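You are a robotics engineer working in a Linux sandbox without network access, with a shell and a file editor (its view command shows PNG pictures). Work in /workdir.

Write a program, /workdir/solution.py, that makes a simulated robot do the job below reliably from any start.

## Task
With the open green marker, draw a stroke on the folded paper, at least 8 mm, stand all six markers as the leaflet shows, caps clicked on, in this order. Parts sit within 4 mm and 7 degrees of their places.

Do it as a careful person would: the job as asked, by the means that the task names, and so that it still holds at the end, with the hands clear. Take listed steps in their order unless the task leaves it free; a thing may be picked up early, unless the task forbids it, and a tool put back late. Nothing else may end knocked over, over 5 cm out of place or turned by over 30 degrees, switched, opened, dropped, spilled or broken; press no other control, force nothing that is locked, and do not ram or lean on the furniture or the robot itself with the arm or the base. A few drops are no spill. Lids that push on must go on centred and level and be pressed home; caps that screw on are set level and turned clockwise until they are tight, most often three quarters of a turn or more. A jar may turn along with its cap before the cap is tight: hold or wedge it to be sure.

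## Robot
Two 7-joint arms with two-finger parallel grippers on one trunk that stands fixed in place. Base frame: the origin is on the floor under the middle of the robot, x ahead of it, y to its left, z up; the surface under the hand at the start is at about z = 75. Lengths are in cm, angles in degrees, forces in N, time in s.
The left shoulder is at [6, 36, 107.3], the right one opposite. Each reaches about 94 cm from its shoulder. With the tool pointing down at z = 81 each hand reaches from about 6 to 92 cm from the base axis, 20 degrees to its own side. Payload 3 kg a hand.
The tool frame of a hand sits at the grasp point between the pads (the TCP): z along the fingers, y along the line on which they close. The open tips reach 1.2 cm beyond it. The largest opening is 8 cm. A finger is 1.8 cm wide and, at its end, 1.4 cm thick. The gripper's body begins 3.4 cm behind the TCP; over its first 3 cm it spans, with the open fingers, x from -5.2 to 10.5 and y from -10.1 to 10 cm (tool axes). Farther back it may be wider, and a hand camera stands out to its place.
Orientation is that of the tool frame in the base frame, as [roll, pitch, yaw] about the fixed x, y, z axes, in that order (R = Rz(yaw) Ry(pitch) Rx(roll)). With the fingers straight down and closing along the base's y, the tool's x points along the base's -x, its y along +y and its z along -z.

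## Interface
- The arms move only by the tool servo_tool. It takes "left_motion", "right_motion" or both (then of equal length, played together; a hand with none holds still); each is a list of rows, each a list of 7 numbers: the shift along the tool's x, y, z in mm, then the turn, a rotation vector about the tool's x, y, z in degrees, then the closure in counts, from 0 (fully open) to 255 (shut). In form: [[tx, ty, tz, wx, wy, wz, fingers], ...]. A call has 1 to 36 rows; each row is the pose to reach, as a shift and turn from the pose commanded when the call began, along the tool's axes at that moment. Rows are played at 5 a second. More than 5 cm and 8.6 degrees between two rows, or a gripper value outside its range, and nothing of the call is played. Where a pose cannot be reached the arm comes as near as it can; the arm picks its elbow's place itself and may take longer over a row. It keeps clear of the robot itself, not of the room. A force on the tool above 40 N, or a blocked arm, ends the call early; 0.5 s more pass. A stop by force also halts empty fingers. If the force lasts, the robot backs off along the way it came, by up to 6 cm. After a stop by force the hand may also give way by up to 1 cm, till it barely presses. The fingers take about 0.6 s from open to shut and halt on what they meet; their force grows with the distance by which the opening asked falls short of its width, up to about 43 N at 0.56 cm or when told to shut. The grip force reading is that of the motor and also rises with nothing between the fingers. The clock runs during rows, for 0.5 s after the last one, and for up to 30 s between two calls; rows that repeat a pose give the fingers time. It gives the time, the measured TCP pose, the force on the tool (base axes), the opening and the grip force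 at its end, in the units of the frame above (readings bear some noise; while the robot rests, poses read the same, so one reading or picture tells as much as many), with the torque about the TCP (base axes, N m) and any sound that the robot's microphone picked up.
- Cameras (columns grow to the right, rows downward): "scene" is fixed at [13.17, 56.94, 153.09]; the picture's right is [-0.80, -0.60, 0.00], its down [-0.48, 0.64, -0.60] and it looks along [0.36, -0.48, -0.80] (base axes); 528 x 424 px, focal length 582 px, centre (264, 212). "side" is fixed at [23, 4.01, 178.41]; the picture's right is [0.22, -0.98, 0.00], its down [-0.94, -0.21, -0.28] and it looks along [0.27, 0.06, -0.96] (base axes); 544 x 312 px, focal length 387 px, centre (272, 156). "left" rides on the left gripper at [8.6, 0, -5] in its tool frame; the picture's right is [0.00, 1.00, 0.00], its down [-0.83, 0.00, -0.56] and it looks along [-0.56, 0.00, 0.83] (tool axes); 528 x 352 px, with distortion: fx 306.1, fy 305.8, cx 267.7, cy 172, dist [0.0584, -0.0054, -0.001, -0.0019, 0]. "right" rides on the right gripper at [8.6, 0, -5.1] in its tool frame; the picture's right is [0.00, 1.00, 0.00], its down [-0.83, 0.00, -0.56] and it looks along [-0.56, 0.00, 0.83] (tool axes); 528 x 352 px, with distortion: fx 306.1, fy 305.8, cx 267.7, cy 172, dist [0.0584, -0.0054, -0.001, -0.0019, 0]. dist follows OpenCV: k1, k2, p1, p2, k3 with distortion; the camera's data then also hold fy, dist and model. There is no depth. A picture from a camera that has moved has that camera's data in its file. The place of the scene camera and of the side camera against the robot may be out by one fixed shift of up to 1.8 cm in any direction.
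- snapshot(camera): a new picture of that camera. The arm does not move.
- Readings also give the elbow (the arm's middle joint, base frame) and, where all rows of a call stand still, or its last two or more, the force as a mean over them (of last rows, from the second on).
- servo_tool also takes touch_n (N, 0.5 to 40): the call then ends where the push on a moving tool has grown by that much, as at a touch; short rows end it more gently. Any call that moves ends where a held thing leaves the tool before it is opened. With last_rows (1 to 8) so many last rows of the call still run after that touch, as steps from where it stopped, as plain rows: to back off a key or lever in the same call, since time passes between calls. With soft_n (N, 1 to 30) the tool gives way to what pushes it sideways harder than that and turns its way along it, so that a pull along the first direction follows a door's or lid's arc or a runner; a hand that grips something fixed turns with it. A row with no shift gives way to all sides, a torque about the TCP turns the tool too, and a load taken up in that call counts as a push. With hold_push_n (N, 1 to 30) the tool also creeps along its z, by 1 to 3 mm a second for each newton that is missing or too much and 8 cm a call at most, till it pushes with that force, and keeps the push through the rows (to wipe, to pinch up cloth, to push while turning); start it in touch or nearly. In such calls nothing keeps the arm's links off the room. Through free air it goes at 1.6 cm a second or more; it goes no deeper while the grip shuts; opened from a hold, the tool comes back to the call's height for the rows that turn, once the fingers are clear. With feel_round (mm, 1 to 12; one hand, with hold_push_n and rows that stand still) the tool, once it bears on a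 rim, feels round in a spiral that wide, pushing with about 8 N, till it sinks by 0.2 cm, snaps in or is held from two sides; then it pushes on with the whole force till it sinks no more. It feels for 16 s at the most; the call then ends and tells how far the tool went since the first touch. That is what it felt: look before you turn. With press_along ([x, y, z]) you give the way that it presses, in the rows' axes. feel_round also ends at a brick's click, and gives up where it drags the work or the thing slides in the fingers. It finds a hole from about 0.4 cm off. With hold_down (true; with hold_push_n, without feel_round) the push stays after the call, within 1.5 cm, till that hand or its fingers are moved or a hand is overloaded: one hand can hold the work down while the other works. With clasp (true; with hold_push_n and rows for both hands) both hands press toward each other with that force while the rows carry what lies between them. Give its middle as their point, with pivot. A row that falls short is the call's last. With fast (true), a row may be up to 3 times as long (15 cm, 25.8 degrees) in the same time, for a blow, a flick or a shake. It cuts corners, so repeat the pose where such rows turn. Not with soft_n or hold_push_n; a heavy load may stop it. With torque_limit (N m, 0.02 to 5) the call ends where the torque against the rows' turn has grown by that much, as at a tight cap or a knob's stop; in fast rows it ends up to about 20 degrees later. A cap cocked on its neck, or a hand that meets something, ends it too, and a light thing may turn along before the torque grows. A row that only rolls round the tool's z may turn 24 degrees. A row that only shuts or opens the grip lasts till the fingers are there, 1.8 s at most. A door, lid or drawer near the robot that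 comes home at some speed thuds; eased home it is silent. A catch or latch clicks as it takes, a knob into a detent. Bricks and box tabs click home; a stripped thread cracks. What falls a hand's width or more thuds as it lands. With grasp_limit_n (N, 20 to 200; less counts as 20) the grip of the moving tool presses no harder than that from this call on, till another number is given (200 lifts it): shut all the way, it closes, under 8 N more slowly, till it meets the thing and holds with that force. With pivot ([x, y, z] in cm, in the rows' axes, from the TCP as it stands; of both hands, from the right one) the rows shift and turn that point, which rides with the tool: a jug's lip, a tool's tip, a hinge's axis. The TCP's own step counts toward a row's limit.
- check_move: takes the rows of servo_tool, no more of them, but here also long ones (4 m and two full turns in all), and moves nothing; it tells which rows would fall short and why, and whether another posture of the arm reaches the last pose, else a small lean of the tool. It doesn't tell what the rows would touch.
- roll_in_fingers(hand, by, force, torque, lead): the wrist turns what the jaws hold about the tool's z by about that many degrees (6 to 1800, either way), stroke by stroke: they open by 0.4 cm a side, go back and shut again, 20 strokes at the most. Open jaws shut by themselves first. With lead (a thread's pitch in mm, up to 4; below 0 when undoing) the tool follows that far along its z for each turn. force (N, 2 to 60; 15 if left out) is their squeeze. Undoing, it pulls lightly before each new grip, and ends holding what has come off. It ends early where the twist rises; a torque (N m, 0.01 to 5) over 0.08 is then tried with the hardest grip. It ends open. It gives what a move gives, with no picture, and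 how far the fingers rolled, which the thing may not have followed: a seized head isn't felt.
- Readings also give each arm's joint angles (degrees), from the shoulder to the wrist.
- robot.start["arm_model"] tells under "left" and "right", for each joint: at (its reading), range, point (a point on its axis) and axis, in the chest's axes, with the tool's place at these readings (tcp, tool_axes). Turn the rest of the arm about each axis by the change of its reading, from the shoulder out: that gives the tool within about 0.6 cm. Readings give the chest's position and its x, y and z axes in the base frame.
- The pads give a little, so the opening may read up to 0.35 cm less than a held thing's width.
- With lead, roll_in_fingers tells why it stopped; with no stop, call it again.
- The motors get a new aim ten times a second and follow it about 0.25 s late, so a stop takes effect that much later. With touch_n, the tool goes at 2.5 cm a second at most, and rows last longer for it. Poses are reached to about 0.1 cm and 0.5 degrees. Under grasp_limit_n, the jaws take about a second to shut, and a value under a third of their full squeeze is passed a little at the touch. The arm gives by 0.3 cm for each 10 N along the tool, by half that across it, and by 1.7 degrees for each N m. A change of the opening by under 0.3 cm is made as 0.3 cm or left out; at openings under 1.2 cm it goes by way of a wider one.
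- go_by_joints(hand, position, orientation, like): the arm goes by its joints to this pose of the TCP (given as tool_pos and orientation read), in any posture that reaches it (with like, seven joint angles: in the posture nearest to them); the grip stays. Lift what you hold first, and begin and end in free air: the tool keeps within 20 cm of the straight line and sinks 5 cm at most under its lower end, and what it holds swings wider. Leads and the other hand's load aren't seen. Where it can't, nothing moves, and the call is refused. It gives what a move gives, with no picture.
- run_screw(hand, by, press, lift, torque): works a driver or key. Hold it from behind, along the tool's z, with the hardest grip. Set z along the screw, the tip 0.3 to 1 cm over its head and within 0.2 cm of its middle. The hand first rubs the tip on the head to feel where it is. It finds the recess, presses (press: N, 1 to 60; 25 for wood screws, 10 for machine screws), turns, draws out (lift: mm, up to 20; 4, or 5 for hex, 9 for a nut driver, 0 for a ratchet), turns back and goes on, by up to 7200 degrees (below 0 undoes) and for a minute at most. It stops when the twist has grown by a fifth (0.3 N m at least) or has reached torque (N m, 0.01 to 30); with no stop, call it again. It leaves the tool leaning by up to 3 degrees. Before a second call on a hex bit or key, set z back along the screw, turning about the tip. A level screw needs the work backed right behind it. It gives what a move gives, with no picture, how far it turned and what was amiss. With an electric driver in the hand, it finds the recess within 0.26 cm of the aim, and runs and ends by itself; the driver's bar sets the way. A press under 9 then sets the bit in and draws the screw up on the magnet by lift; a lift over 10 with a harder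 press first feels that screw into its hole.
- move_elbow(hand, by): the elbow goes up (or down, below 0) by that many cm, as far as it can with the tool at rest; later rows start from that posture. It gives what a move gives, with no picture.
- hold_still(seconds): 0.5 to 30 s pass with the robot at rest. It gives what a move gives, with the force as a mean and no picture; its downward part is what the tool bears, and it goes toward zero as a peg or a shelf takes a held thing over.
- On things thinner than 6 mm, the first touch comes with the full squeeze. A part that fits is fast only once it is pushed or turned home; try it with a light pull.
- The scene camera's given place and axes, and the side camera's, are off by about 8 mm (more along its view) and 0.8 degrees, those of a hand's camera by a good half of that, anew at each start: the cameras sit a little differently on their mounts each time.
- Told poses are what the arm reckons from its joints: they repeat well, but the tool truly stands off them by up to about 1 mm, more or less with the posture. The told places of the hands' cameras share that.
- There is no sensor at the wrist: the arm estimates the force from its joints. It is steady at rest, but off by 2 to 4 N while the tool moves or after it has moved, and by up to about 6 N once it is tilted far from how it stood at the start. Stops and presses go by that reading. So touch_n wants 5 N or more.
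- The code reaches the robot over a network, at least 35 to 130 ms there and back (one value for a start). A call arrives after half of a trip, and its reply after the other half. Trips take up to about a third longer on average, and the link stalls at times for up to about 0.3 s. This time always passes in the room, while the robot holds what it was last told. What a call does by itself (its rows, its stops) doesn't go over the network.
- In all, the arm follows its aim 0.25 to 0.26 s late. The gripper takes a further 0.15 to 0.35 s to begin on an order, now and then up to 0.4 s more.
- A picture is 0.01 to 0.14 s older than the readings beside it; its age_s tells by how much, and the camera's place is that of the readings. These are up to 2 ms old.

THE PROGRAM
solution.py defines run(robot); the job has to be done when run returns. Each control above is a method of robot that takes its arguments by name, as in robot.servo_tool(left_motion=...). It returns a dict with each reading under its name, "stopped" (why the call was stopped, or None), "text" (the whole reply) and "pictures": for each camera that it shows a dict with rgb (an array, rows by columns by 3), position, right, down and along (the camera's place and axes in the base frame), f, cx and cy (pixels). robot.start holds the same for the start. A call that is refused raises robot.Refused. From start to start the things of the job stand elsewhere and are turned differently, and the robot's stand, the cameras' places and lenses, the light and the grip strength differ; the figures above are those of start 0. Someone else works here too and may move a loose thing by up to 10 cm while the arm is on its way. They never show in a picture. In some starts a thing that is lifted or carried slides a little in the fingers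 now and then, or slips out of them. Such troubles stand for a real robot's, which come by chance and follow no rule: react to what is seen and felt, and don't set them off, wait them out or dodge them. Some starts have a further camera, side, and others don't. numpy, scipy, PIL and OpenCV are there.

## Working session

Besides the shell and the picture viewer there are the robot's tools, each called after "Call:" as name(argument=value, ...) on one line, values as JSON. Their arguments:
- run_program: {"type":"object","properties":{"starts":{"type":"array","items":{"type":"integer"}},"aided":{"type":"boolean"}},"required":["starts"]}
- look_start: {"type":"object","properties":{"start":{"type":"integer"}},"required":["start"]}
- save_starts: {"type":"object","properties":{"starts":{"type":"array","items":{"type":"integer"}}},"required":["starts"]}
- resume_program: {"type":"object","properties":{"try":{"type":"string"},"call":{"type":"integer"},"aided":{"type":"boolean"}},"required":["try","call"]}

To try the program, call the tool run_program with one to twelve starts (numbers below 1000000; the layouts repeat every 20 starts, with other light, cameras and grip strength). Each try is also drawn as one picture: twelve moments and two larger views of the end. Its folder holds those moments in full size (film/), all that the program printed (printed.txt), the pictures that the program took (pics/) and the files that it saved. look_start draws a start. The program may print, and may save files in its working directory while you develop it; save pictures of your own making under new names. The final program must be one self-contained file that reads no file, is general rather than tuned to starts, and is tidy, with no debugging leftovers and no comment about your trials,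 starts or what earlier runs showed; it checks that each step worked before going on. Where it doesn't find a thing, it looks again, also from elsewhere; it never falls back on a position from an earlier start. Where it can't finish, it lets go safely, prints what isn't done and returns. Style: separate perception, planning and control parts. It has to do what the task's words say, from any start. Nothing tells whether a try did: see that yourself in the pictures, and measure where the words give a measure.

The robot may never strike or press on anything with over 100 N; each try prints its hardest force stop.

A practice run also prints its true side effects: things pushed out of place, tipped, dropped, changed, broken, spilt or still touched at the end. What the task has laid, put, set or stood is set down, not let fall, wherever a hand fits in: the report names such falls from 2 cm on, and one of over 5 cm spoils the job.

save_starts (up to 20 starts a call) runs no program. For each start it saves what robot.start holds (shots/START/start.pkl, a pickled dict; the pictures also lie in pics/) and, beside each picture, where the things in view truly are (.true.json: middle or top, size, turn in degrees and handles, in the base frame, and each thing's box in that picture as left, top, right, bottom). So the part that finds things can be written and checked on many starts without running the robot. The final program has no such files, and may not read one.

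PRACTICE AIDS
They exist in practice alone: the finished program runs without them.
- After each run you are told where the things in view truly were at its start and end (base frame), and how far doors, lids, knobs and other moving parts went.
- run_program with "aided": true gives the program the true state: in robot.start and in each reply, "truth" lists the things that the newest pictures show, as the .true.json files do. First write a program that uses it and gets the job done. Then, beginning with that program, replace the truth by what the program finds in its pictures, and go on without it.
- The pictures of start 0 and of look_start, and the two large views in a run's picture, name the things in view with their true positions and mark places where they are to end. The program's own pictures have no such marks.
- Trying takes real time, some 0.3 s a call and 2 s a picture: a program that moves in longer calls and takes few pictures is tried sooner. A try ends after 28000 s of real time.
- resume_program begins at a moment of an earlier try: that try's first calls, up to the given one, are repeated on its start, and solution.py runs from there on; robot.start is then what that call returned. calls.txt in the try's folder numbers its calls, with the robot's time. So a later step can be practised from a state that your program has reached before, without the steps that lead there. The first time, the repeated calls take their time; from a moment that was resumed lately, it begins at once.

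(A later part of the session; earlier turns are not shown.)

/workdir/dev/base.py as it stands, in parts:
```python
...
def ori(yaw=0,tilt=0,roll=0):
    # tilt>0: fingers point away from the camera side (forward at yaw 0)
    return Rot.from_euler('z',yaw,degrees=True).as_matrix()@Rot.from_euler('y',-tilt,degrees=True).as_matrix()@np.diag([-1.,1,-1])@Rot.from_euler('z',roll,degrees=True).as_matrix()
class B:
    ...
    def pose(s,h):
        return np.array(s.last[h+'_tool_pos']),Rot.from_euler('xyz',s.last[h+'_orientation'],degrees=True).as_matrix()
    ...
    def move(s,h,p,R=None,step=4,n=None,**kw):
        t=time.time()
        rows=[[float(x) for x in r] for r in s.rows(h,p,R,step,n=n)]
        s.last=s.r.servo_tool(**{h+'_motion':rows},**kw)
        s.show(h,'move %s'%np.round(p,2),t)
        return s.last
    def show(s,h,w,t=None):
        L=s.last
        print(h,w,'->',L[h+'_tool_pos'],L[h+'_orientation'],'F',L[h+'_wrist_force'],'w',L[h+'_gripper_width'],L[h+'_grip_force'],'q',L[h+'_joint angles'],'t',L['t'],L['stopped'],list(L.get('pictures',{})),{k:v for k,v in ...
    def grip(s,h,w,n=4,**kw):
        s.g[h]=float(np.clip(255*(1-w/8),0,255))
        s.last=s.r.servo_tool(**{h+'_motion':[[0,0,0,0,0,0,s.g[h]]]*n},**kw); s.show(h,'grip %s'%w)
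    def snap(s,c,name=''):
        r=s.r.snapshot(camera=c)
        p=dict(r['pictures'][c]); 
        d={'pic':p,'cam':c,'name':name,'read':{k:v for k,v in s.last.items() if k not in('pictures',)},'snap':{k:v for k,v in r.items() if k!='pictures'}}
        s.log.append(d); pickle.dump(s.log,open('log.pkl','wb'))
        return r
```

View /tmp/a.png

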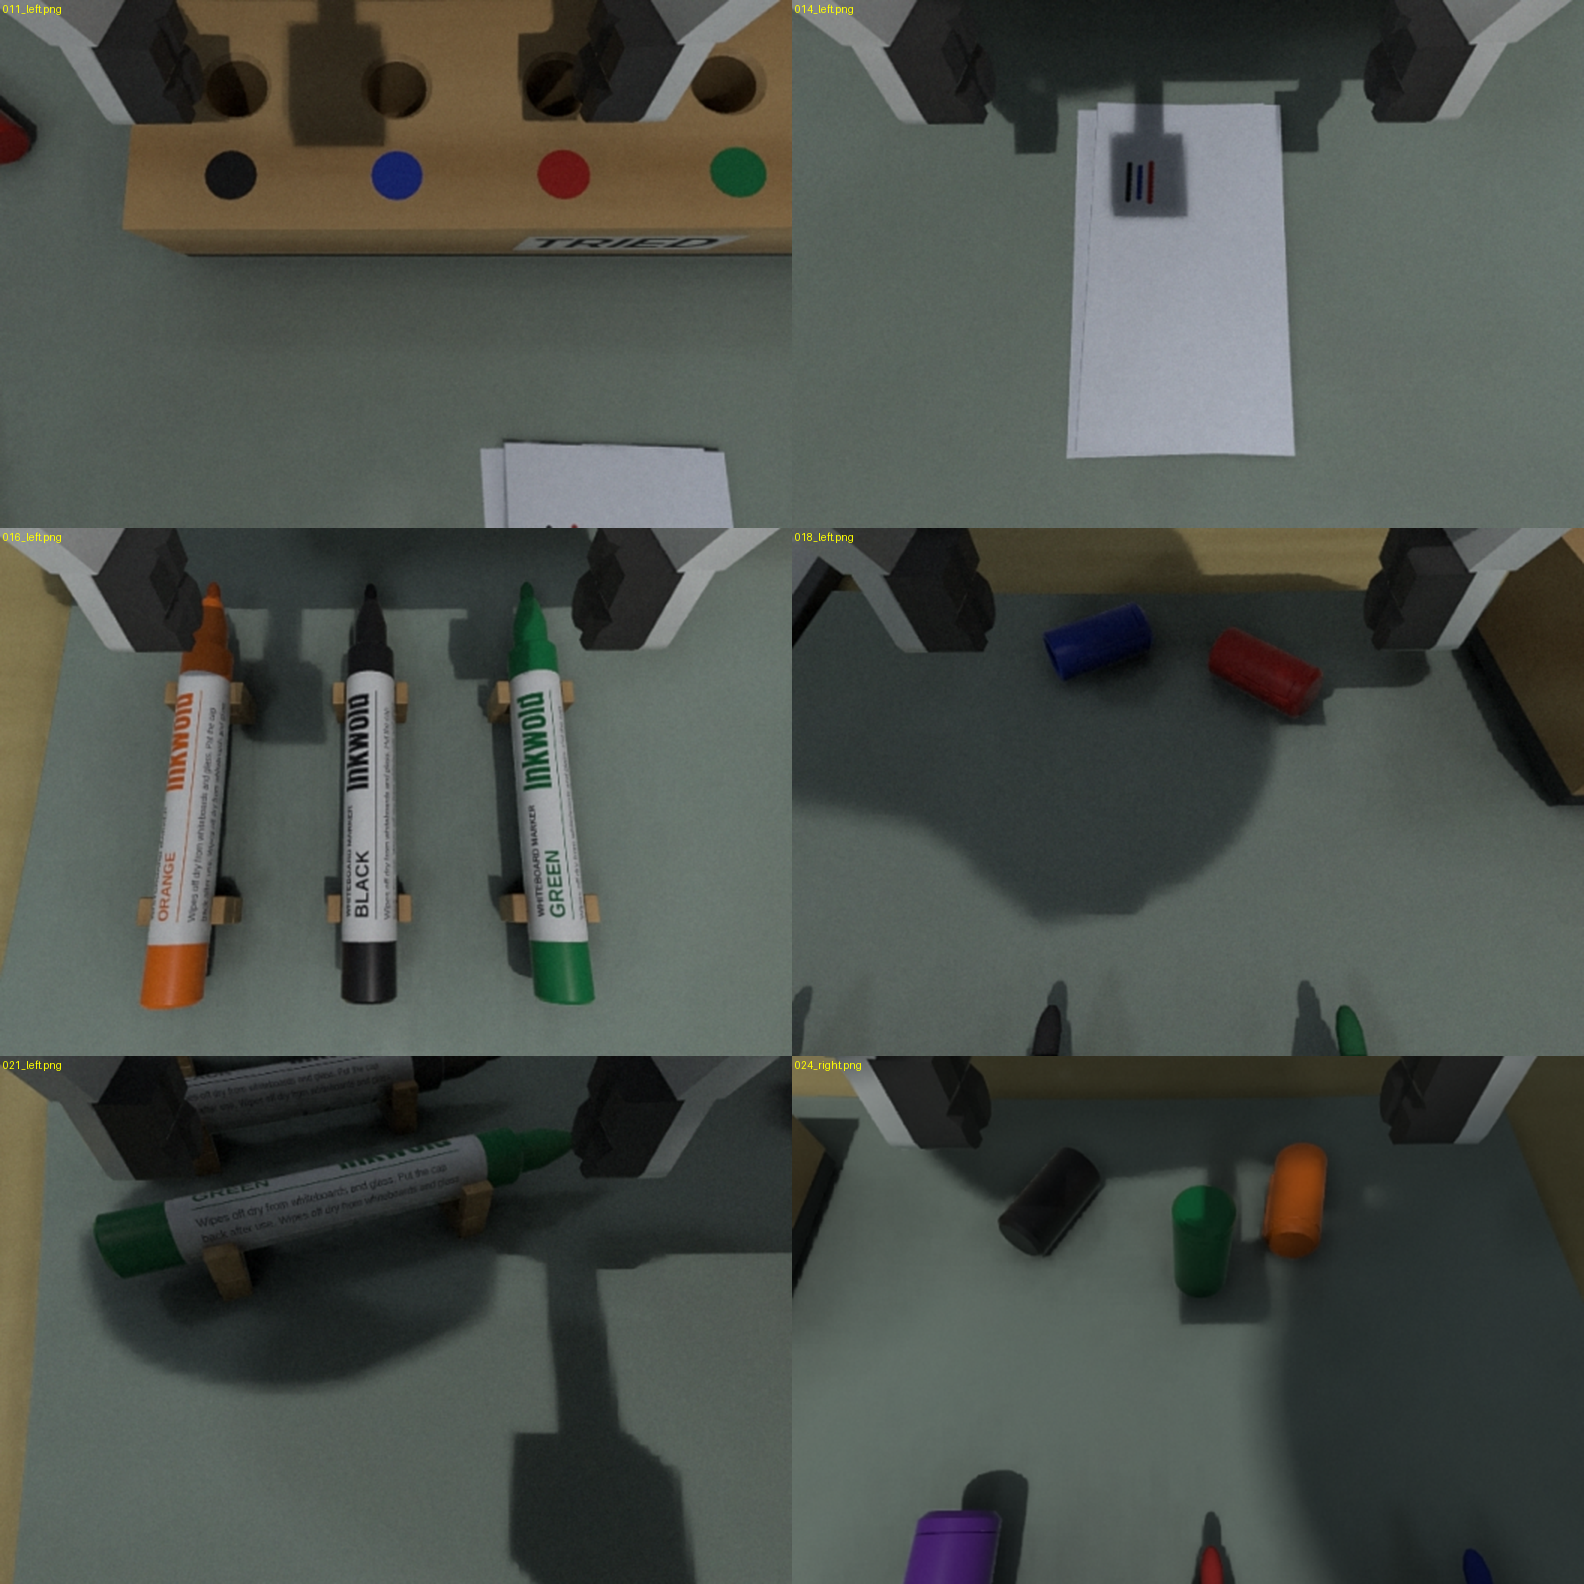

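View /tmp/b.png

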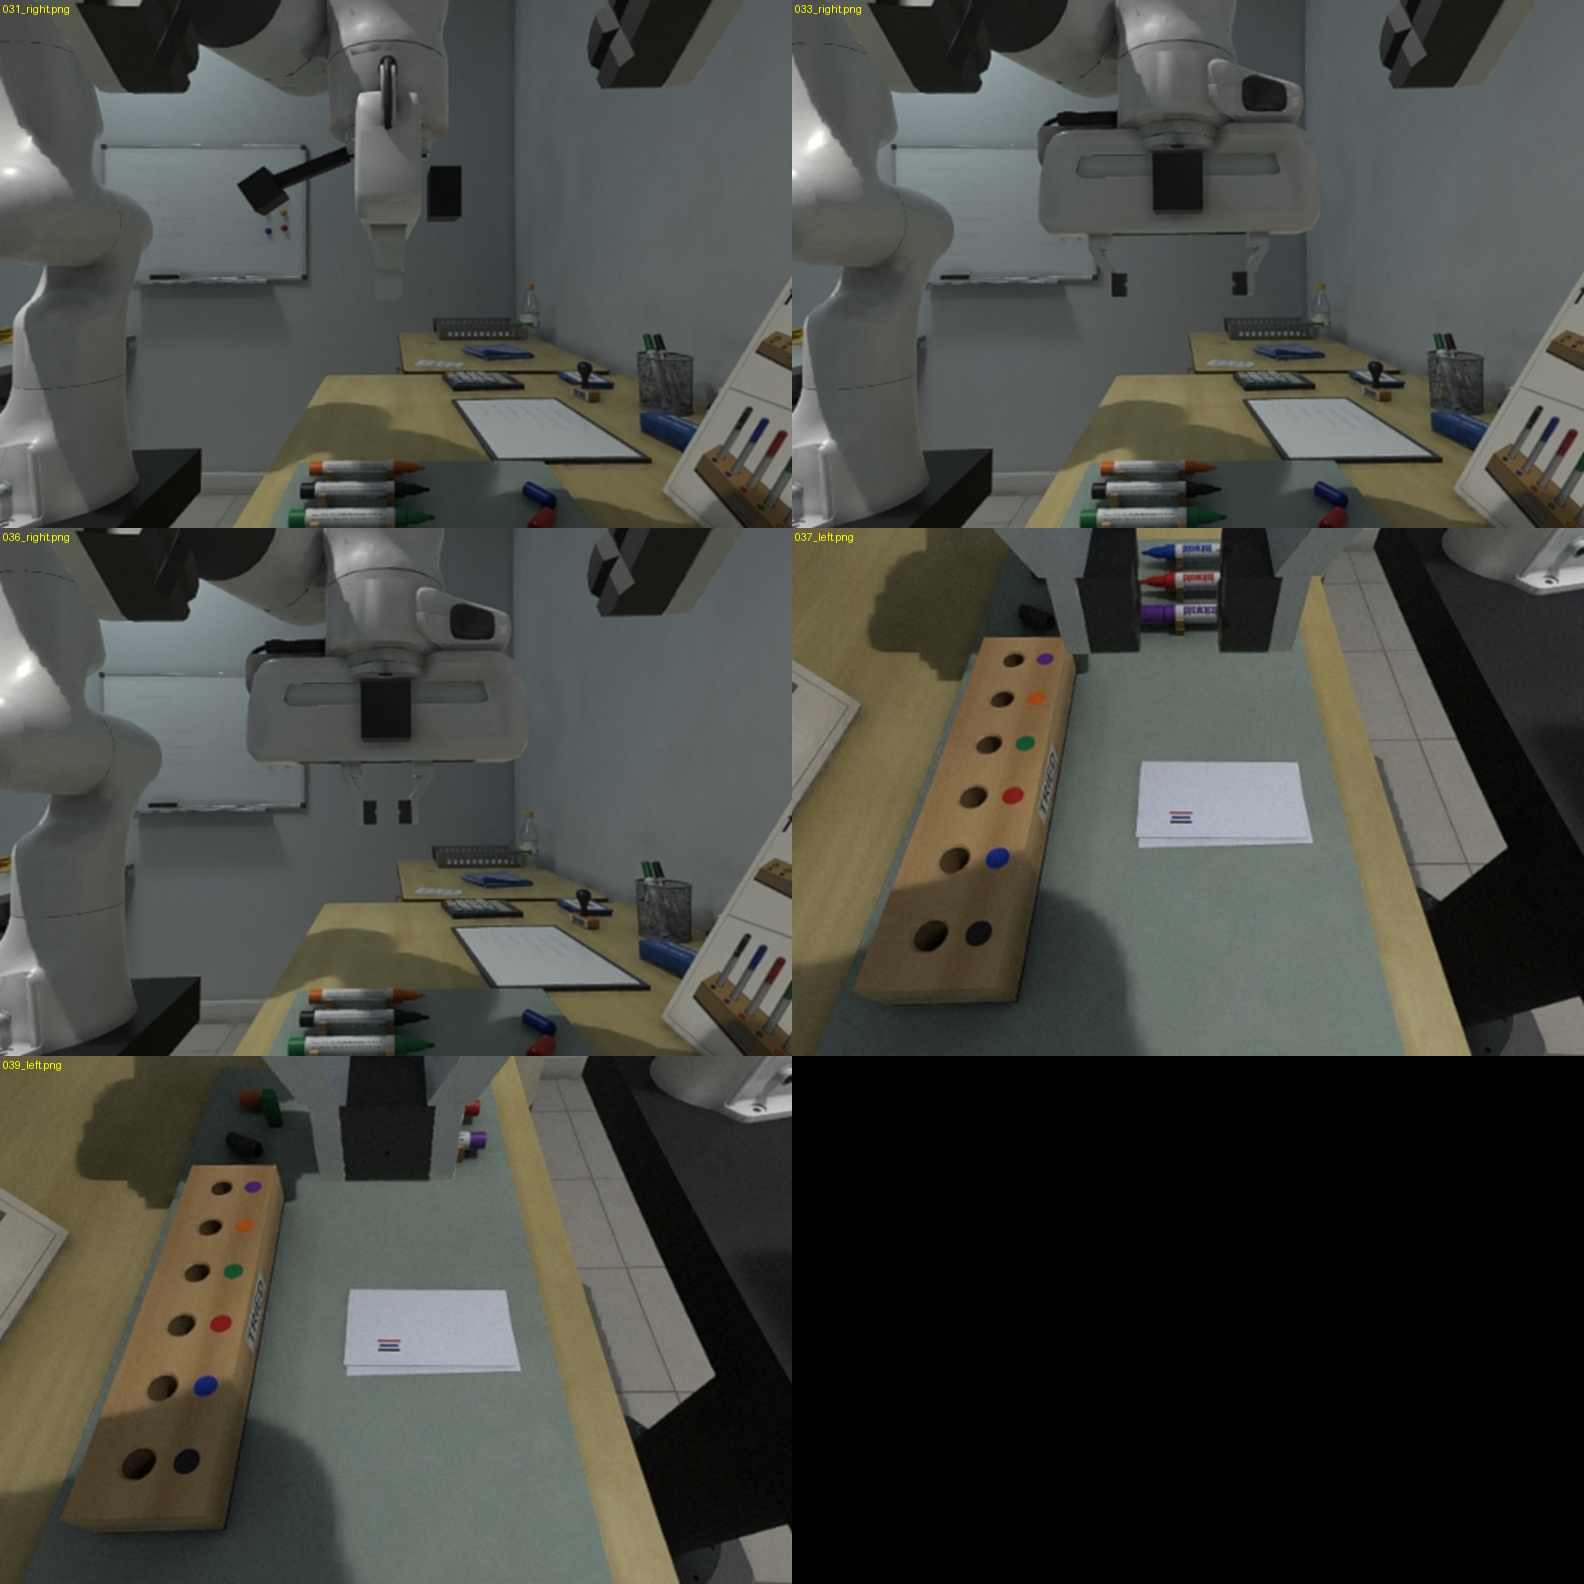

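```bash
cd /workdir; python3 -c "
from PIL import Image
import numpy as np,cv2,pickle
from scipy.spatial.transform import Rotation as Rot
P='runs/002_start0/pics/'
def g(f,box,s=6):
    im=np.array(Image.open(P+f).convert('RGB').rotate(180).crop(box)).astype(float)
    im=(np.clip(im/110,0,1)**.7*255).astype('uint8')
    return cv2.resize(im,None,fx=s,fy=s,interpolation=cv2.INTER_CUBIC)
a=np.hstack([g('014_left.png',(60,0,150,90)),g('014_left.png',(370,0,460,90)),g('031_right.png',(370,0,460,90))])
L=pickle.load(open('runs/002_start0/log.pkl','rb'))
out=[]
for d in L:
    if d['name'] in('gripper','gripper3'):
        p=d['pic'];R=np.array([p['right'],p['down'],p['along']])
        t=np.array(d['read']['left_tool_pos']);Rt=Rot.from_euler('xyz',d['read']['left_orientation'],degrees=True).as_matrix()
        u,v=np.meshgrid(np.arange(810)/30-13.5,np.arange(810)/30-24)
        ax=0 if d['name']=='gripper' else 1
        X=t+u[...,None]*Rt[:,ax]+v[...,None]*Rt[:,2]
        c=(X.reshape(-1,3)-p['position'])@R.T
        uv=cv2.projectPoints(c,np.zeros(3),np.zeros(3),np.array([[p['f'],0,p['cx']],[0,p['fy'],p['cy']],[0,0,1]]),p['dist'])[0].reshape(810,810,2).astype('float32')
        im=cv2.remap(p['rgb'],uv[...,0],uv[...,1],cv2.INTER_CUBIC); im=np.clip(im*1.8,0,255).astype('uint8')
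        for k in range(-12,13,2):
            cv2.line(im,(int((k+13.5)*30),0),(int((k+13.5)*30),809),(255,255,0) if k else (255,0,0),1)
        for k in range(-24,3,2):
            cv2.line(im,(0,int((k+24)*30)),(809,int((k+24)*30)),(255,255,0) if k%10 else (255,0,0),1)
        out.append(im)
Image.fromarray(np.vstack([a,np.hstack(out)])).save('/tmp/a.png')
"
```

```text
(no output)
```

View /tmp/a.png

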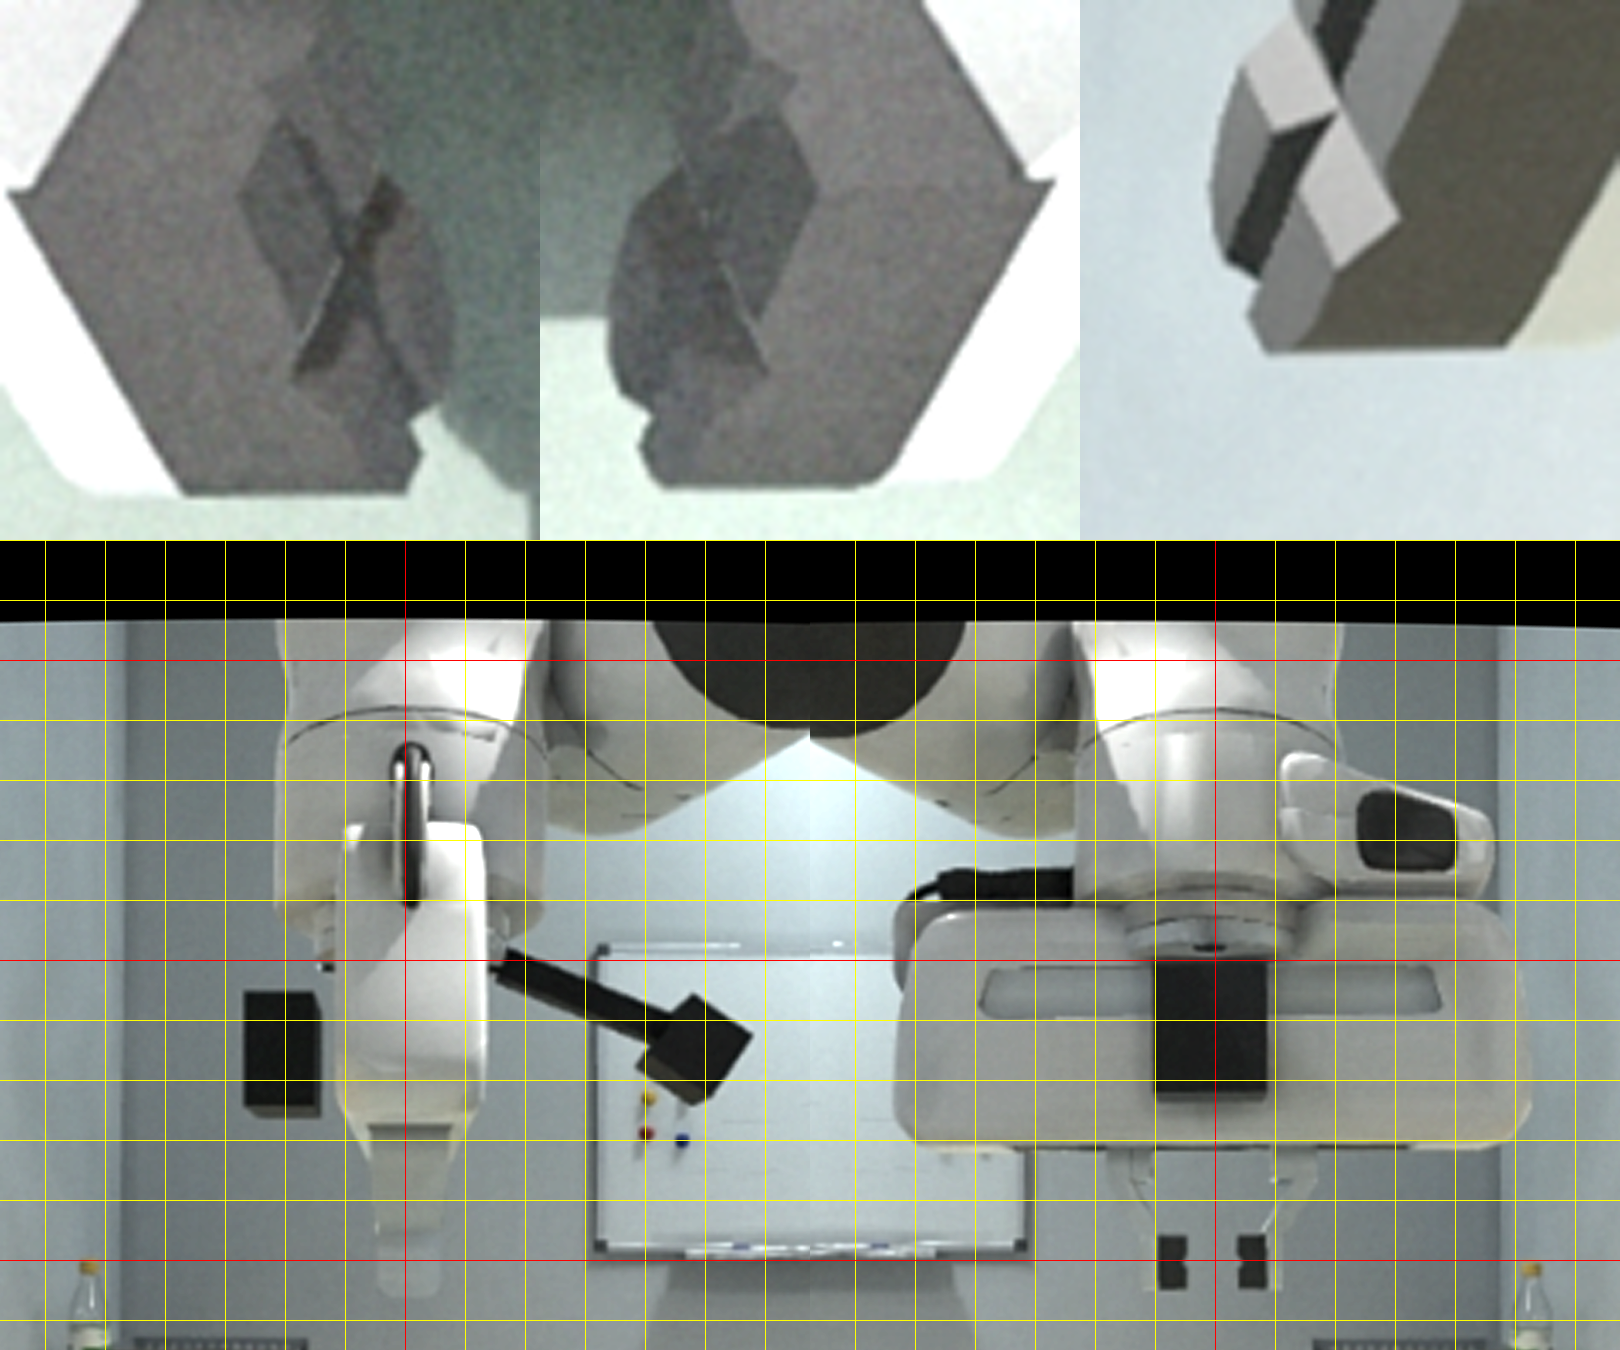

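```bash
cd /workdir; cat > dev/kin.py <<'E'
import numpy as np
from scipy.spatial.transform import Rotation as Rot
def skew(a): return np.array([[0,-a[2],a[1]],[a[2],0,-a[0]],[-a[1],a[0],0.]])
def logR(R):
    v=np.array([R[2,1]-R[1,2],R[0,2]-R[2,0],R[1,0]-R[0,1]])/2; s=np.linalg.norm(v); c=(np.trace(R)-1)/2
    if s<1e-6: return v if c>0 else Rot.from_matrix(R).as_rotvec()
    return v/s*np.arctan2(s,c)
class Kin:
    def __init__(s,m,chest=(0,0,107.31)):
        s.at=np.array(m['at']);s.lo,s.hi=np.array(m['range']).T
        s.P=np.array(m['point'])+chest;s.A=np.array(m['axis']);s.A/=np.linalg.norm(s.A,axis=1)[:,None]
        s.tcp=np.array(m['tcp'])+chest;s.R=Rot.from_matrix(np.array(m['tool_axes']).T).as_matrix()
        s.K=np.array([skew(a) for a in s.A]);s.K2=s.K@s.K
    def fk(s,q):
        d=np.radians(q-s.at);E=np.eye(3)+np.sin(d)[:,None,None]*s.K+(1-np.cos(d))[:,None,None]*s.K2
        R=np.eye(3);t=np.zeros(3);P=np.empty((7,3));A=np.empty((7,3))
        for i in range(7):
            P[i]=R@s.P[i]+t;A[i]=R@s.A[i];R=R@E[i];t=P[i]-R@s.P[i]
        return R@s.tcp+t,R@s.R,P,A
    def ik(s,p,R,q,it=60,center=0.,m=3):
        q=np.array(q,float)
        for k in range(it):
            p0,R0,P,A=s.fk(q);e=np.r_[p-p0,25*logR(R@R0.T)];n=np.linalg.norm(e)
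            if n<.02 and (center==0 or k>it*.6):break
            J=np.vstack([np.cross(A,p0-P).T,25*A.T]);Ji=J.T@np.linalg.inv(J@J.T+np.eye(6)*(.3+min(n,10)))
            dq=Ji@(e*min(1,12/max(n,1e-9)))
            if center and k<it*.6:
                u=(q-(s.lo+s.hi)/2)/((s.hi-s.lo)/2);g=-center*u**5;dq+=g-Ji@(J@g)
            q=np.clip(q+np.degrees(dq),s.lo+m,s.hi-m)
        return q,n
E
cat > dev/feas.py <<'E'
import pickle,sys; sys.path.insert(0,'dev')
from kin import *; from base import ori
np.set_printoptions(precision=0,suppress=True,linewidth=200)
d=pickle.load(open('shots/0/start.pkl','rb'));K={h:Kin(d['arm_model'][h]) for h in('left','right')}
for e in pickle.load(open('runs/002_start0/log.pkl','rb'))[::2]:
    h=e['cam'];p,R,P,A=K[h].fk(np.array(e['read'][h+'_joint angles']));print((p-e['read'][h+'_tool_pos'])*100,np.degrees(logR(R.T@Rot.from_euler('xyz',e['read'][h+'_orientation'],degrees=True).as_matrix()))*100)
rng=np.random.default_rng(0);k=K['left']
for p in ([53.5,12,84],[53.5,-10,84],[63,-21,84],[73.5,7,84],[73.5,-11,84]):
  for tilt,roll in((60,0),(70,180),(90,180)):
    for yaw in(-40,-20,0,20,40):
        best=None
        for t in range(12):
            q,n=k.ik(np.array(p),ori(yaw,tilt,roll),np.array([0,20,20,130,0,60,-45])+rng.uniform(-1,1,7)*[50,30,50,20,150,60,150],center=.5)
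            if n<.1:
                P=k.fk(q)[2];mg=min((q-k.lo).min(),(k.hi-q).min())
                if P[4,2]>85 and P[3,2]>95 and(best is None or mg>best[0]):best=(round(mg),q,P[3],P[4])
        print(p,tilt,roll,yaw,*(best or []))
E
python3 dev/feas.py
```

```text
[2. 1. 6.] [-4. -0. -7.]
[-2. -4.  2.] [ -8.   4. -14.]
[ 1. -6. -1.] [-2. -2. -3.]
[ 6. -5.  4.] [-4.  6. -1.]
[7. 3. 2.] [-2. -3.  8.]
[0. 5. 5.] [ 1. -1. 10.]
[-3.  3. -2.] [ 1. -2. -6.]
[-1. -4.  2.] [-1.  2. -3.]
[53.5, 12, 84] 60 0 -40 7 [  70.   25.  -42.  142.  157.   46. -154.] [ 18.  20. 133.] [ 40.  18. 101.]
[53.5, 12, 84] 60 0 -20
[53.5, 12, 84] 60 0 0 25 [  82.   30.  -48.  136. -139.   29. -177.] [ 15.  16. 132.] [ 40.  12. 102.]
[53.5, 12, 84] 60 0 20 25 [-69. -71. 123. 141.  46.  -8.  53.] [  1.   4. 113.] [32. 12. 90.]
[53.5, 12, 84] 60 0 40 19 [117.  80. -66. 134.  30.  21.  80.] [ -2.   4. 110.] [34.  7. 93.]
[53.5, 12, 84] 70 180 -40 6 [-23.  28.  41. 142. 158.  48. -12.] [ 27.  39. 132.] [42. 24. 99.]
[53.5, 12, 84] 70 180 -20
[53.5, 12, 84] 70 180 0 26 [  53.   23.  -16.  141. -138.   53.   -7.] [ 20.  22. 133.] [37. 13. 99.]
[53.5, 12, 84] 70 180 20 39 [-72. -60. 112. 134. -89.  16.  -9.] [  4.   6. 120.] [38.  8. 99.]
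[53.5, 12, 84] 70 180 40 47 [ 21.  32.  25. 127. -94.  80. -25.] [ 26.  24. 130.] [38.  4. 99.]
[53.5, 12, 84] 90 180 -40 28 [-52.  62.  56. 141. 136.  58. -37.] [ 30.  56. 118.] [41. 29. 91.]
[53.5, 12, 84] 90 180 -20 19 [ 102.   59.  -53.  144. -145.   67.   39.] [  6.   6. 119.] [32. 14. 91.]
[53.5, 12, 84] 90 180 0 34 [  87.   42.  -40.  140. -126.   66.   11.] [ 13.  10. 126.] [33. 10. 93.]
[53.5, 12, 84] 90 180 20 40 [  52.   35.   -5.  134. -111.   83.  -10.] [ 22.  17. 129.] [34.  6. 93.]
[53.5, 12, 84] 90 180 40 52 [ 36.  41.  14. 122. -96.  98. -18.] [ 26.  19. 126.] [36.  1. 92.]
[53.5, -10, 84] 60 0 -40 3 [ -27.   80.   69.  119. -161.   45.   94.] [ 38.  43. 110.] [46.  8. 95.]
[53.5, -10, 84] 60 0 -20 12 [116.  87. -67. 106. 145.  11. -56.] [ -1.   4. 106.] [ 32. -10.  90.]
[53.5, -10, 84] 60 0 0 22 [113.  77. -61. 118.  37.  -3.  55.] [  0.   4. 110.] [33. -3. 90.]
[53.5, -10, 84] 60 0 20 18 [115.  81. -67. 111.  19.  24.  83.] [ -1.   4. 109.] [33. -8. 93.]
[53.5, -10, 84] 60 0 40 20 [108.  78. -65.  96.   9.  50.  99.] [  3.   4. 111.] [ 35. -14.  96.]
[53.5, -10, 84] 70 180 -40
[53.5, -10, 84] 70 180 -20 23 [  45.   34.    4.  118. -141.   47.  -20.] [ 23.  18. 129.] [39. -1. 99.]
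[53.5, -10, 84] 70 180 0 58 [  74.   40.  -22.  112. -106.   45.  -25.] [ 16.  12. 127.] [37. -6. 99.]
[53.5, -10, 84] 70 180 20 57 [ 57.  42.   0. 104. -89.  67. -36.] [ 21.  13. 125.] [ 36. -11.  98.]
[53.5, -10, 84] 70 180 40 49 [ 63.  50.  -4.  89. -67.  79. -41.] [ 20.  10. 121.] [ 37. -17.  97.]
[53.5, -10, 84] 90 180 -40 11 [ 105.   66.  -54.  121. -153.   59.   38.] [  4.   5. 116.] [34. -1. 91.]
[53.5, -10, 84] 90 180 -20 33 [  94.   53.  -41.  117. -131.   55.    9.] [  9.   7. 122.] [34. -4. 93.]
[53.5, -10, 84] 90 180 0 52 [  74.   46.  -17.  112. -112.   69.  -16.] [ 16.  10. 124.] [33. -8. 92.]
[53.5, -10, 84] 90 180 20 48 [ 62.  51.  -1. 100. -97.  85. -29.] [ 20.  10. 121.] [ 33. -13.  92.]
[53.5, -10, 84] 90 180 40 39 [ 63.  60.  -1.  81. -79.  98. -38.] [ 20.   8. 116.] [ 34. -19.  91.]
[63, -21, 84] 60 0 -40 16 [ 86.  75. -53.  75. 148.  14. -93.] [ 15.   5. 111.] [ 44. -16.  95.]
[63, -21, 84] 60 0 -20 22 [ 85.  77. -45.  81.  60. -10.   3.] [ 15.   5. 109.] [ 42. -13.  87.]
[63, -21, 84] 60 0 0 22 [ 90.  77. -59.  84.  -9.  13.  88.] [ 13.   4. 110.] [ 45. -12.  94.]
[63, -21, 84] 60 0 20 21 [ 84.  77. -53.  67. -13.  43.  98.] [ 16.   5. 109.] [ 44. -19.  95.]
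[63, -21, 84] 60 0 40
[63, -21, 84] 70 180 -40
[63, -21, 84] 70 180 -20 40 [  69.   59.  -31.   78. -119.   20.  -22.] [ 21.   9. 117.] [ 48. -12.  99.]
[63, -21, 84] 70 180 0 42 [  55.   57.   -4.   78. -100.   47.  -47.] [ 24.  11. 118.] [ 46. -15.  97.]
[63, -21, 84] 70 180 20 33 [ 55.  66.   2.  61. -83.  68. -56.] [ 24.   9. 113.] [ 44. -20.  96.]
[63, -21, 84] 70 180 40
[63, -21, 84] 90 180 -40 13 [  89.   76.  -54.   85. -151.   41.   33.] [ 13.   4. 110.] [ 44. -11.  91.]
[63, -21, 84] 90 180 -20 33 [  78.   66.  -37.   82. -125.   42.   -6.] [ 17.   6. 114.] [ 44. -13.  93.]
[63, -21, 84] 90 180 0 35 [  67.   64.  -17.   76. -106.   59.  -33.] [ 21.   8. 114.] [ 42. -16.  91.]
[63, -21, 84] 90 180 20 24 [ 63.  75.  -8.  54. -90.  78. -50.] [ 22.   8. 107.] [ 41. -22.  90.]
[63, -21, 84] 90 180 40
[73.5, 7, 84] 60 0 -40 23 [  43.   45.  -23.   99.  141.   31. -137.] [ 28.  19. 124.] [ 58.  12. 100.]
[73.5, 7, 84] 60 0 -20 8 [ -36.   80.   67.  102. -156.   38.   92.] [ 36.  49. 110.] [60. 21. 95.]
[73.5, 7, 84] 60 0 0 27 [  63.   59.  -49.   88. -137.    3. -173.] [ 25.  12. 119.] [ 60.   6. 102.]
[73.5, 7, 84] 60 0 20 18 [ 83.  81. -63. 103.  26.   3.  62.] [ 17.   5. 109.] [52.  7. 91.]
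[73.5, 7, 84] 60 0 40 19 [ 82.  80. -65.  93.   7.  29.  89.] [ 18.   6. 109.] [54.  2. 94.]
[73.5, 7, 84] 70 180 -40 15 [ 10.  44.  12. 100. 149.  33.  11.] [ 33.  29. 125.] [60. 16. 99.]
[73.5, 7, 84] 70 180 -20
[73.5, 7, 84] 70 180 0 29 [  49.   47.  -26.   98. -135.   30.  -11.] [ 27.  17. 123.] [57.  9. 99.]
[73.5, 7, 84] 70 180 20 53 [  32.   46.   -2.   97. -109.   50.  -36.] [ 30.  21. 123.] [56.  6. 98.]
[73.5, 7, 84] 70 180 40 47 [ 34.  52.   2.  87. -88.  66. -45.] [ 31.  19. 120.] [56.  1. 97.]
[73.5, 7, 84] 90 180 -40 27 [-28.  68.  52. 102. 137.  43. -21.] [ 36.  45. 115.] [60. 23. 92.]
[73.5, 7, 84] 90 180 -20 10 [  78.   73.  -56.  105. -154.   51.   40.] [ 19.   7. 112.] [52.  9. 91.]
[73.5, 7, 84] 90 180 0 35 [  71.   64.  -47.  101. -128.   44.    8.] [ 22.   9. 116.] [53.  6. 93.]
[73.5, 7, 84] 90 180 20 45 [  50.   54.  -18.   96. -111.   63.  -22.] [ 27.  15. 120.] [53.  3. 92.]
[73.5, 7, 84] 90 180 40 39 [ 41.  60.  -3.  82. -97.  81. -37.] [ 30.  16. 116.] [54. -2. 91.]
[73.5, -11, 84] 60 0 -40 16 [  -8.   83.   60.   71. -142.   16.   78.] [ 39.  33. 107.] [65.  8. 93.]
[73.5, -11, 84] 60 0 -20 27 [  58.   71.  -43.   57. -137.   -6. -179.] [ 27.  12. 112.] [ 61.  -7. 102.]
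[73.5, -11, 84] 60 0 0 21 [ 77.  78. -58.  83.  -4.   2.  77.] [ 20.   7. 109.] [55. -2. 93.]
[73.5, -11, 84] 60 0 20 16 [ 78.  83. -62.  71.   3.  29.  86.] [ 20.   6. 107.] [53. -9. 94.]
[73.5, -11, 84] 60 0 40 15 [ 56.  84. -33.  32. -29.  69. 103.] [ 28.  12. 104.] [ 55. -15.  96.]
[73.5, -11, 84] 70 180 -40
[73.5, -11, 84] 70 180 -20 21 [  47.   58.  -16.   73. -143.   20.  -16.] [ 29.  15. 117.] [59. -3. 99.]
[73.5, -11, 84] 70 180 0 41 [  46.   58.  -10.   75. -108.   36.  -43.] [ 29.  15. 117.] [56. -5. 97.]
[73.5, -11, 84] 70 180 20 35 [ 44.  64.  -0.  65. -90.  57. -55.] [ 29.  14. 114.] [ 54. -10.  96.]
[73.5, -11, 84] 70 180 40
[73.5, -11, 84] 90 180 -40 14 [ -7.  79.  56.  80. 150.  38. -34.] [ 39.  33. 109.] [61.  6. 91.]
[73.5, -11, 84] 90 180 -20 27 [  71.   72.  -46.   79. -137.   37.   12.] [ 22.   8. 112.] [53. -6. 93.]
[73.5, -11, 84] 90 180 0 32 [  62.   67.  -29.   75. -111.   47.  -23.] [ 24.  10. 113.] [53. -8. 92.]
[73.5, -11, 84] 90 180 20 27 [ 54.  72. -14.  61. -95.  66. -44.] [ 27.  11. 109.] [ 52. -12.  90.]
[73.5, -11, 84] 90 180 40
```

```bash
cd /workdir; cat > dev/ortho.py <<'E'
import numpy as np,cv2,pickle
from PIL import Image
def proj(p,X):
    R=np.array([p['right'],p['down'],p['along']]);c=(X.reshape(-1,3)-p['position'])@R.T
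    return cv2.projectPoints(c,np.zeros(3),np.zeros(3),np.array([[p['f'],0,p['cx']],[0,p.get('fy',p['f']),p['cy']],[0,0,1]]),np.array(p.get('dist',np.zeros(5)),float))[0].reshape(X.shape[:-1]+(2,))
def ortho(p,o,a,b,w,h,s,gain=1.5,grid=1):
    u,v=np.meshgrid(np.arange(int(w*s))/s-w/2,np.arange(int(h*s))/s-h/2)
    uv=proj(p,np.array(o)+u[...,None]*np.array(a)+v[...,None]*np.array(b)).astype('float32')
    im=np.clip(cv2.remap(p['rgb'],uv[...,0],uv[...,1],cv2.INTER_CUBIC)*gain,0,255).astype('uint8')
    if grid:
      for i in range(-int(w/2),int(w/2)+1,grid):
        for j in range(-int(h/2),int(h/2)+1,grid): cv2.circle(im,(int((i+w/2)*s),int((j+h/2)*s)),2 if i%5==0 and j%5==0 else 1,(255,255,0) if i or j else (0,255,255),-1)
    return im
E
python3 -c "
import sys;sys.path.insert(0,'dev')
from ortho import *
L=pickle.load(open('runs/002_start0/log.pkl','rb'));D={d['name']+d['cam'][0]:d['pic'] for d in L}
a=ortho(D['standl'],[58,1,80.1],[0,-1,0],[-1,0,0],32,10,50)
b=ortho(D['markersl'],[42.4,27.5,77.5],[1,0,0],[0,-1,0],16,4,100,2)
c=ortho(D['markersl'],[42.4,22,77.5],[1,0,0],[0,-.94,.34],16,4,100,2)
Image.fromarray(np.vstack([a,b,c])).save('/tmp/a.png')"
```

```text
(no output)
```

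View /tmp/a.png

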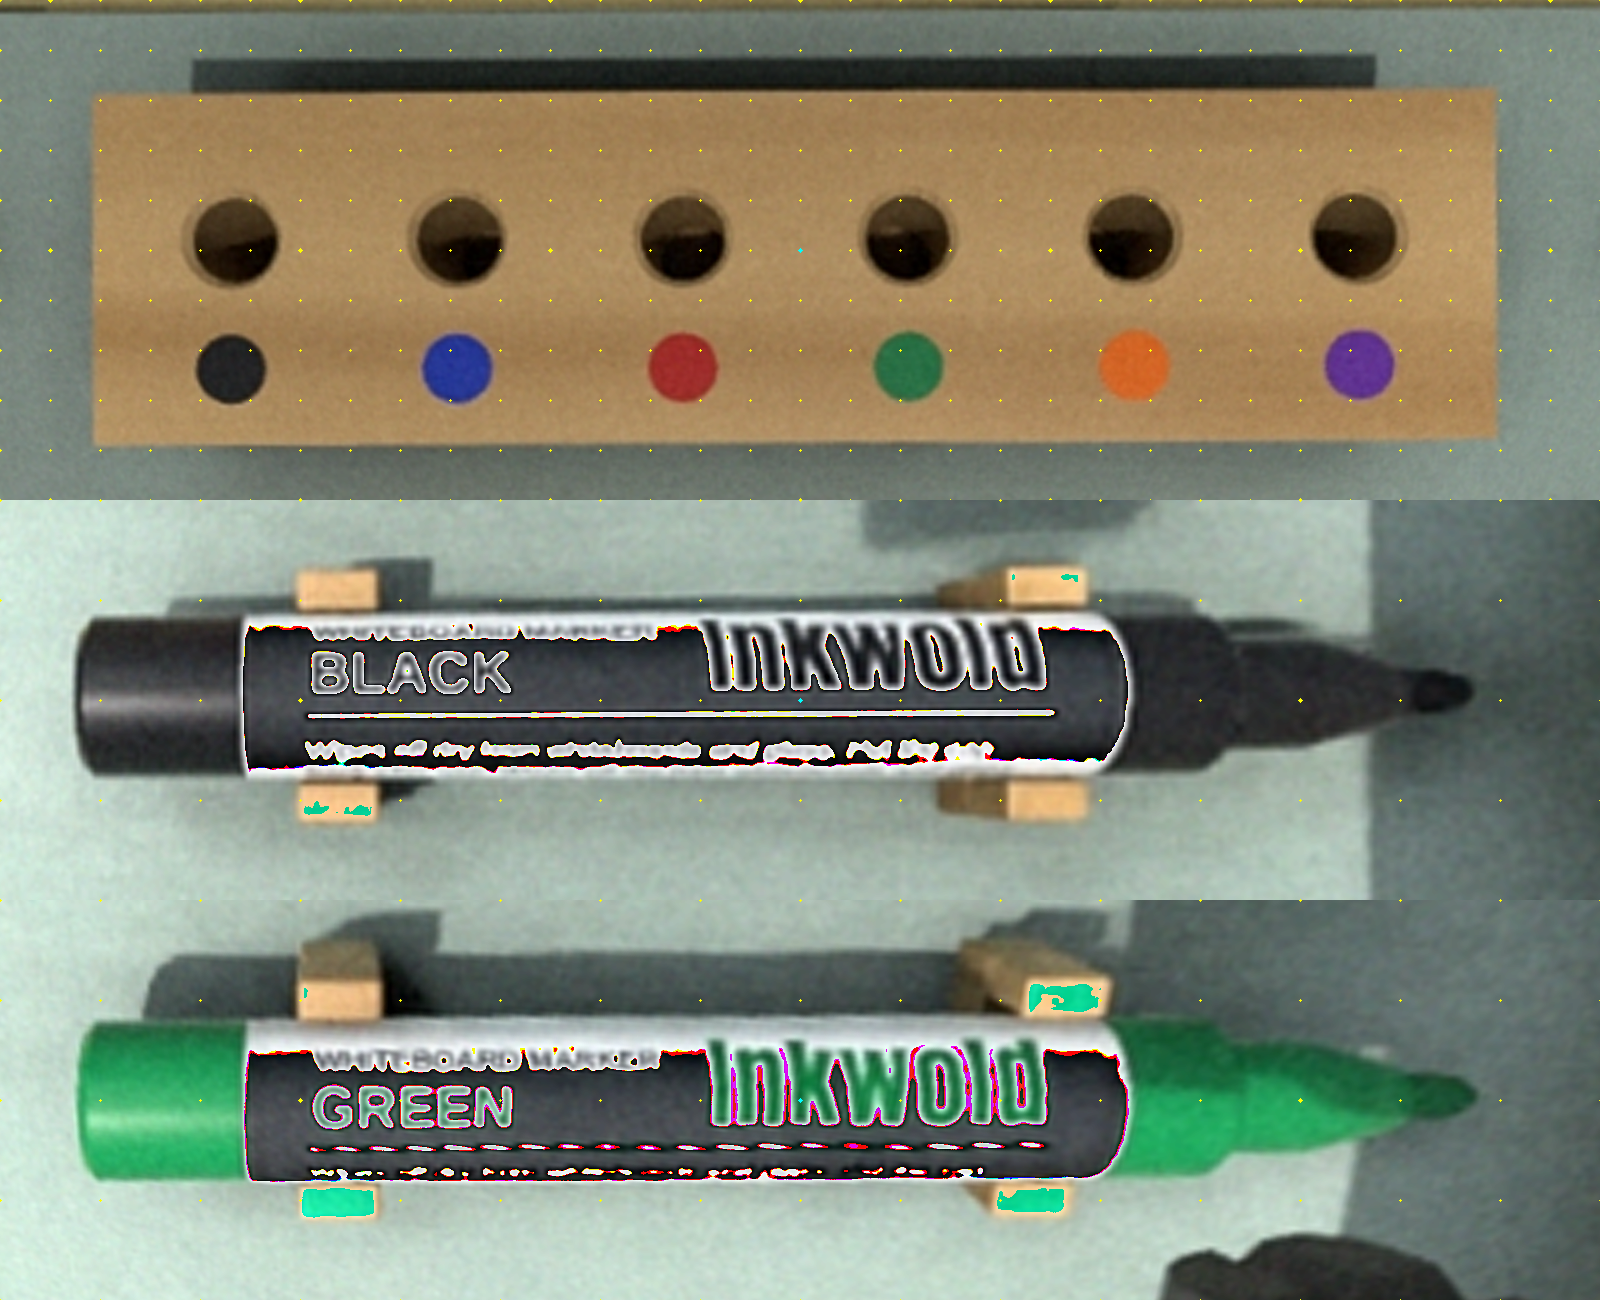

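```bash
cd /workdir; sed -i 's/cv2.INTER_CUBIC)\*gain/cv2.INTER_CUBIC)*float(gain)/' dev/ortho.py; cat dev/kin.py dev/base.py > solution.py; cat >> solution.py <<'E'
def run(robot):
    b=B(robot); K={h:Kin(robot.start['arm_model'][h]) for h in('left','right')}
    def tr(r,n): print('   TRUTH',[{k:v for k,v in t.items() if k!='own_corners'} for t in r['truth'] if n in t['name']])
    def gj(h,p,R,seed):
        q,n=K[h].ik(np.array(p,float),R,seed)
        b.last=robot.go_by_joints(hand=h,position=[float(x) for x in p],orientation=Rot.from_matrix(R).as_euler('xyz',degrees=True).tolist(),like=q.tolist())
        b.show(h,'GJ %s %s'%(q.round(1),n)); extra()
    def extra(): print('   X',[l for l in b.last['text'].split('\n') if not l.startswith(('left_','right_','chest','t:'))])
    F=ori(0,0,180)
    gj('left',[42,22,95],F,[0,0,20,140,0,50,-160])
    b.grip('left',3.4)
    b.move('left',[41.5,22,81],ori(0,4,180)); b.snap('left','pre')
    b.move('left',[41.5,22,77.7],ori(0,4,180),step=1); b.snap('left','at')
    b.grip('left',0,n=6); tr(b.snap('left','gripped'),'green marker')
    b.move('left',[41.5,22,90],F,step=2); tr(b.snap('left','lifted'),'green marker')
    b.move('left',[42,8,90],F); 
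    b.move('right',[44,-14,98],ori(90,40)); tr(b.snap('right','other'),'green marker')
    # draw
    D=ori(-90,-40,180); print(D)
    D=ori(0,-40,180); nib=D@np.array([7.75,0,0])
    b.move('left',np.array([42,1,80])-nib,D); b.move('right',[42,-18,90],ori(90,20)); tr(b.snap('right','predraw'),'green marker'); b.snap('left','predraw')
    b.move('left',np.array([42,1,77])-nib,D)
    for z in (76.6,76.4,76.3,76.2,76.1,76.0):
        b.move('left',np.array([42,1,z])-nib,D); extra()
    b.snap('right','touch');b.snap('left','touch')
    b.move('left',np.array([40,1,76.0])-nib,D,step=.3); extra()
    b.move('left',np.array([40,1,80])-nib,D,step=1); extra()
    tr(b.snap('right','drawn'),'paper');tr(b.snap('left','drawn'),'green marker')
    b.move('right',[50,-24,100],ori(60,30))
    b.move('left',[42,8,100],F); 
    H=ori(20,90,180)
    gj('left',[58.55,-1.25,95],H,[55,40,0,115,-100,85,-20]); tr(b.snap('left','horiz'),'green marker')
    b.move('left',[58.55,-1.25,87],H); b.move('right',[58,-20,92],ori(90,30)); tr(b.snap('right','preins'),'green marker')
    b.move('left',[58.55,-1.25,87],H)
    b.move('left',[58.55,-1.25,82],H,step=.3,touch_n=8); extra(); tr(b.snap('right','ins'),'green marker'); b.snap('left','ins')
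    b.grip('left',3); tr(b.snap('right','rel'),'green marker')
    p,R=b.pose('left'); b.move('left',p-R[:,2]*4+[0,0,1],H); b.snap('left','back')
E
```

```text
(no output)
```

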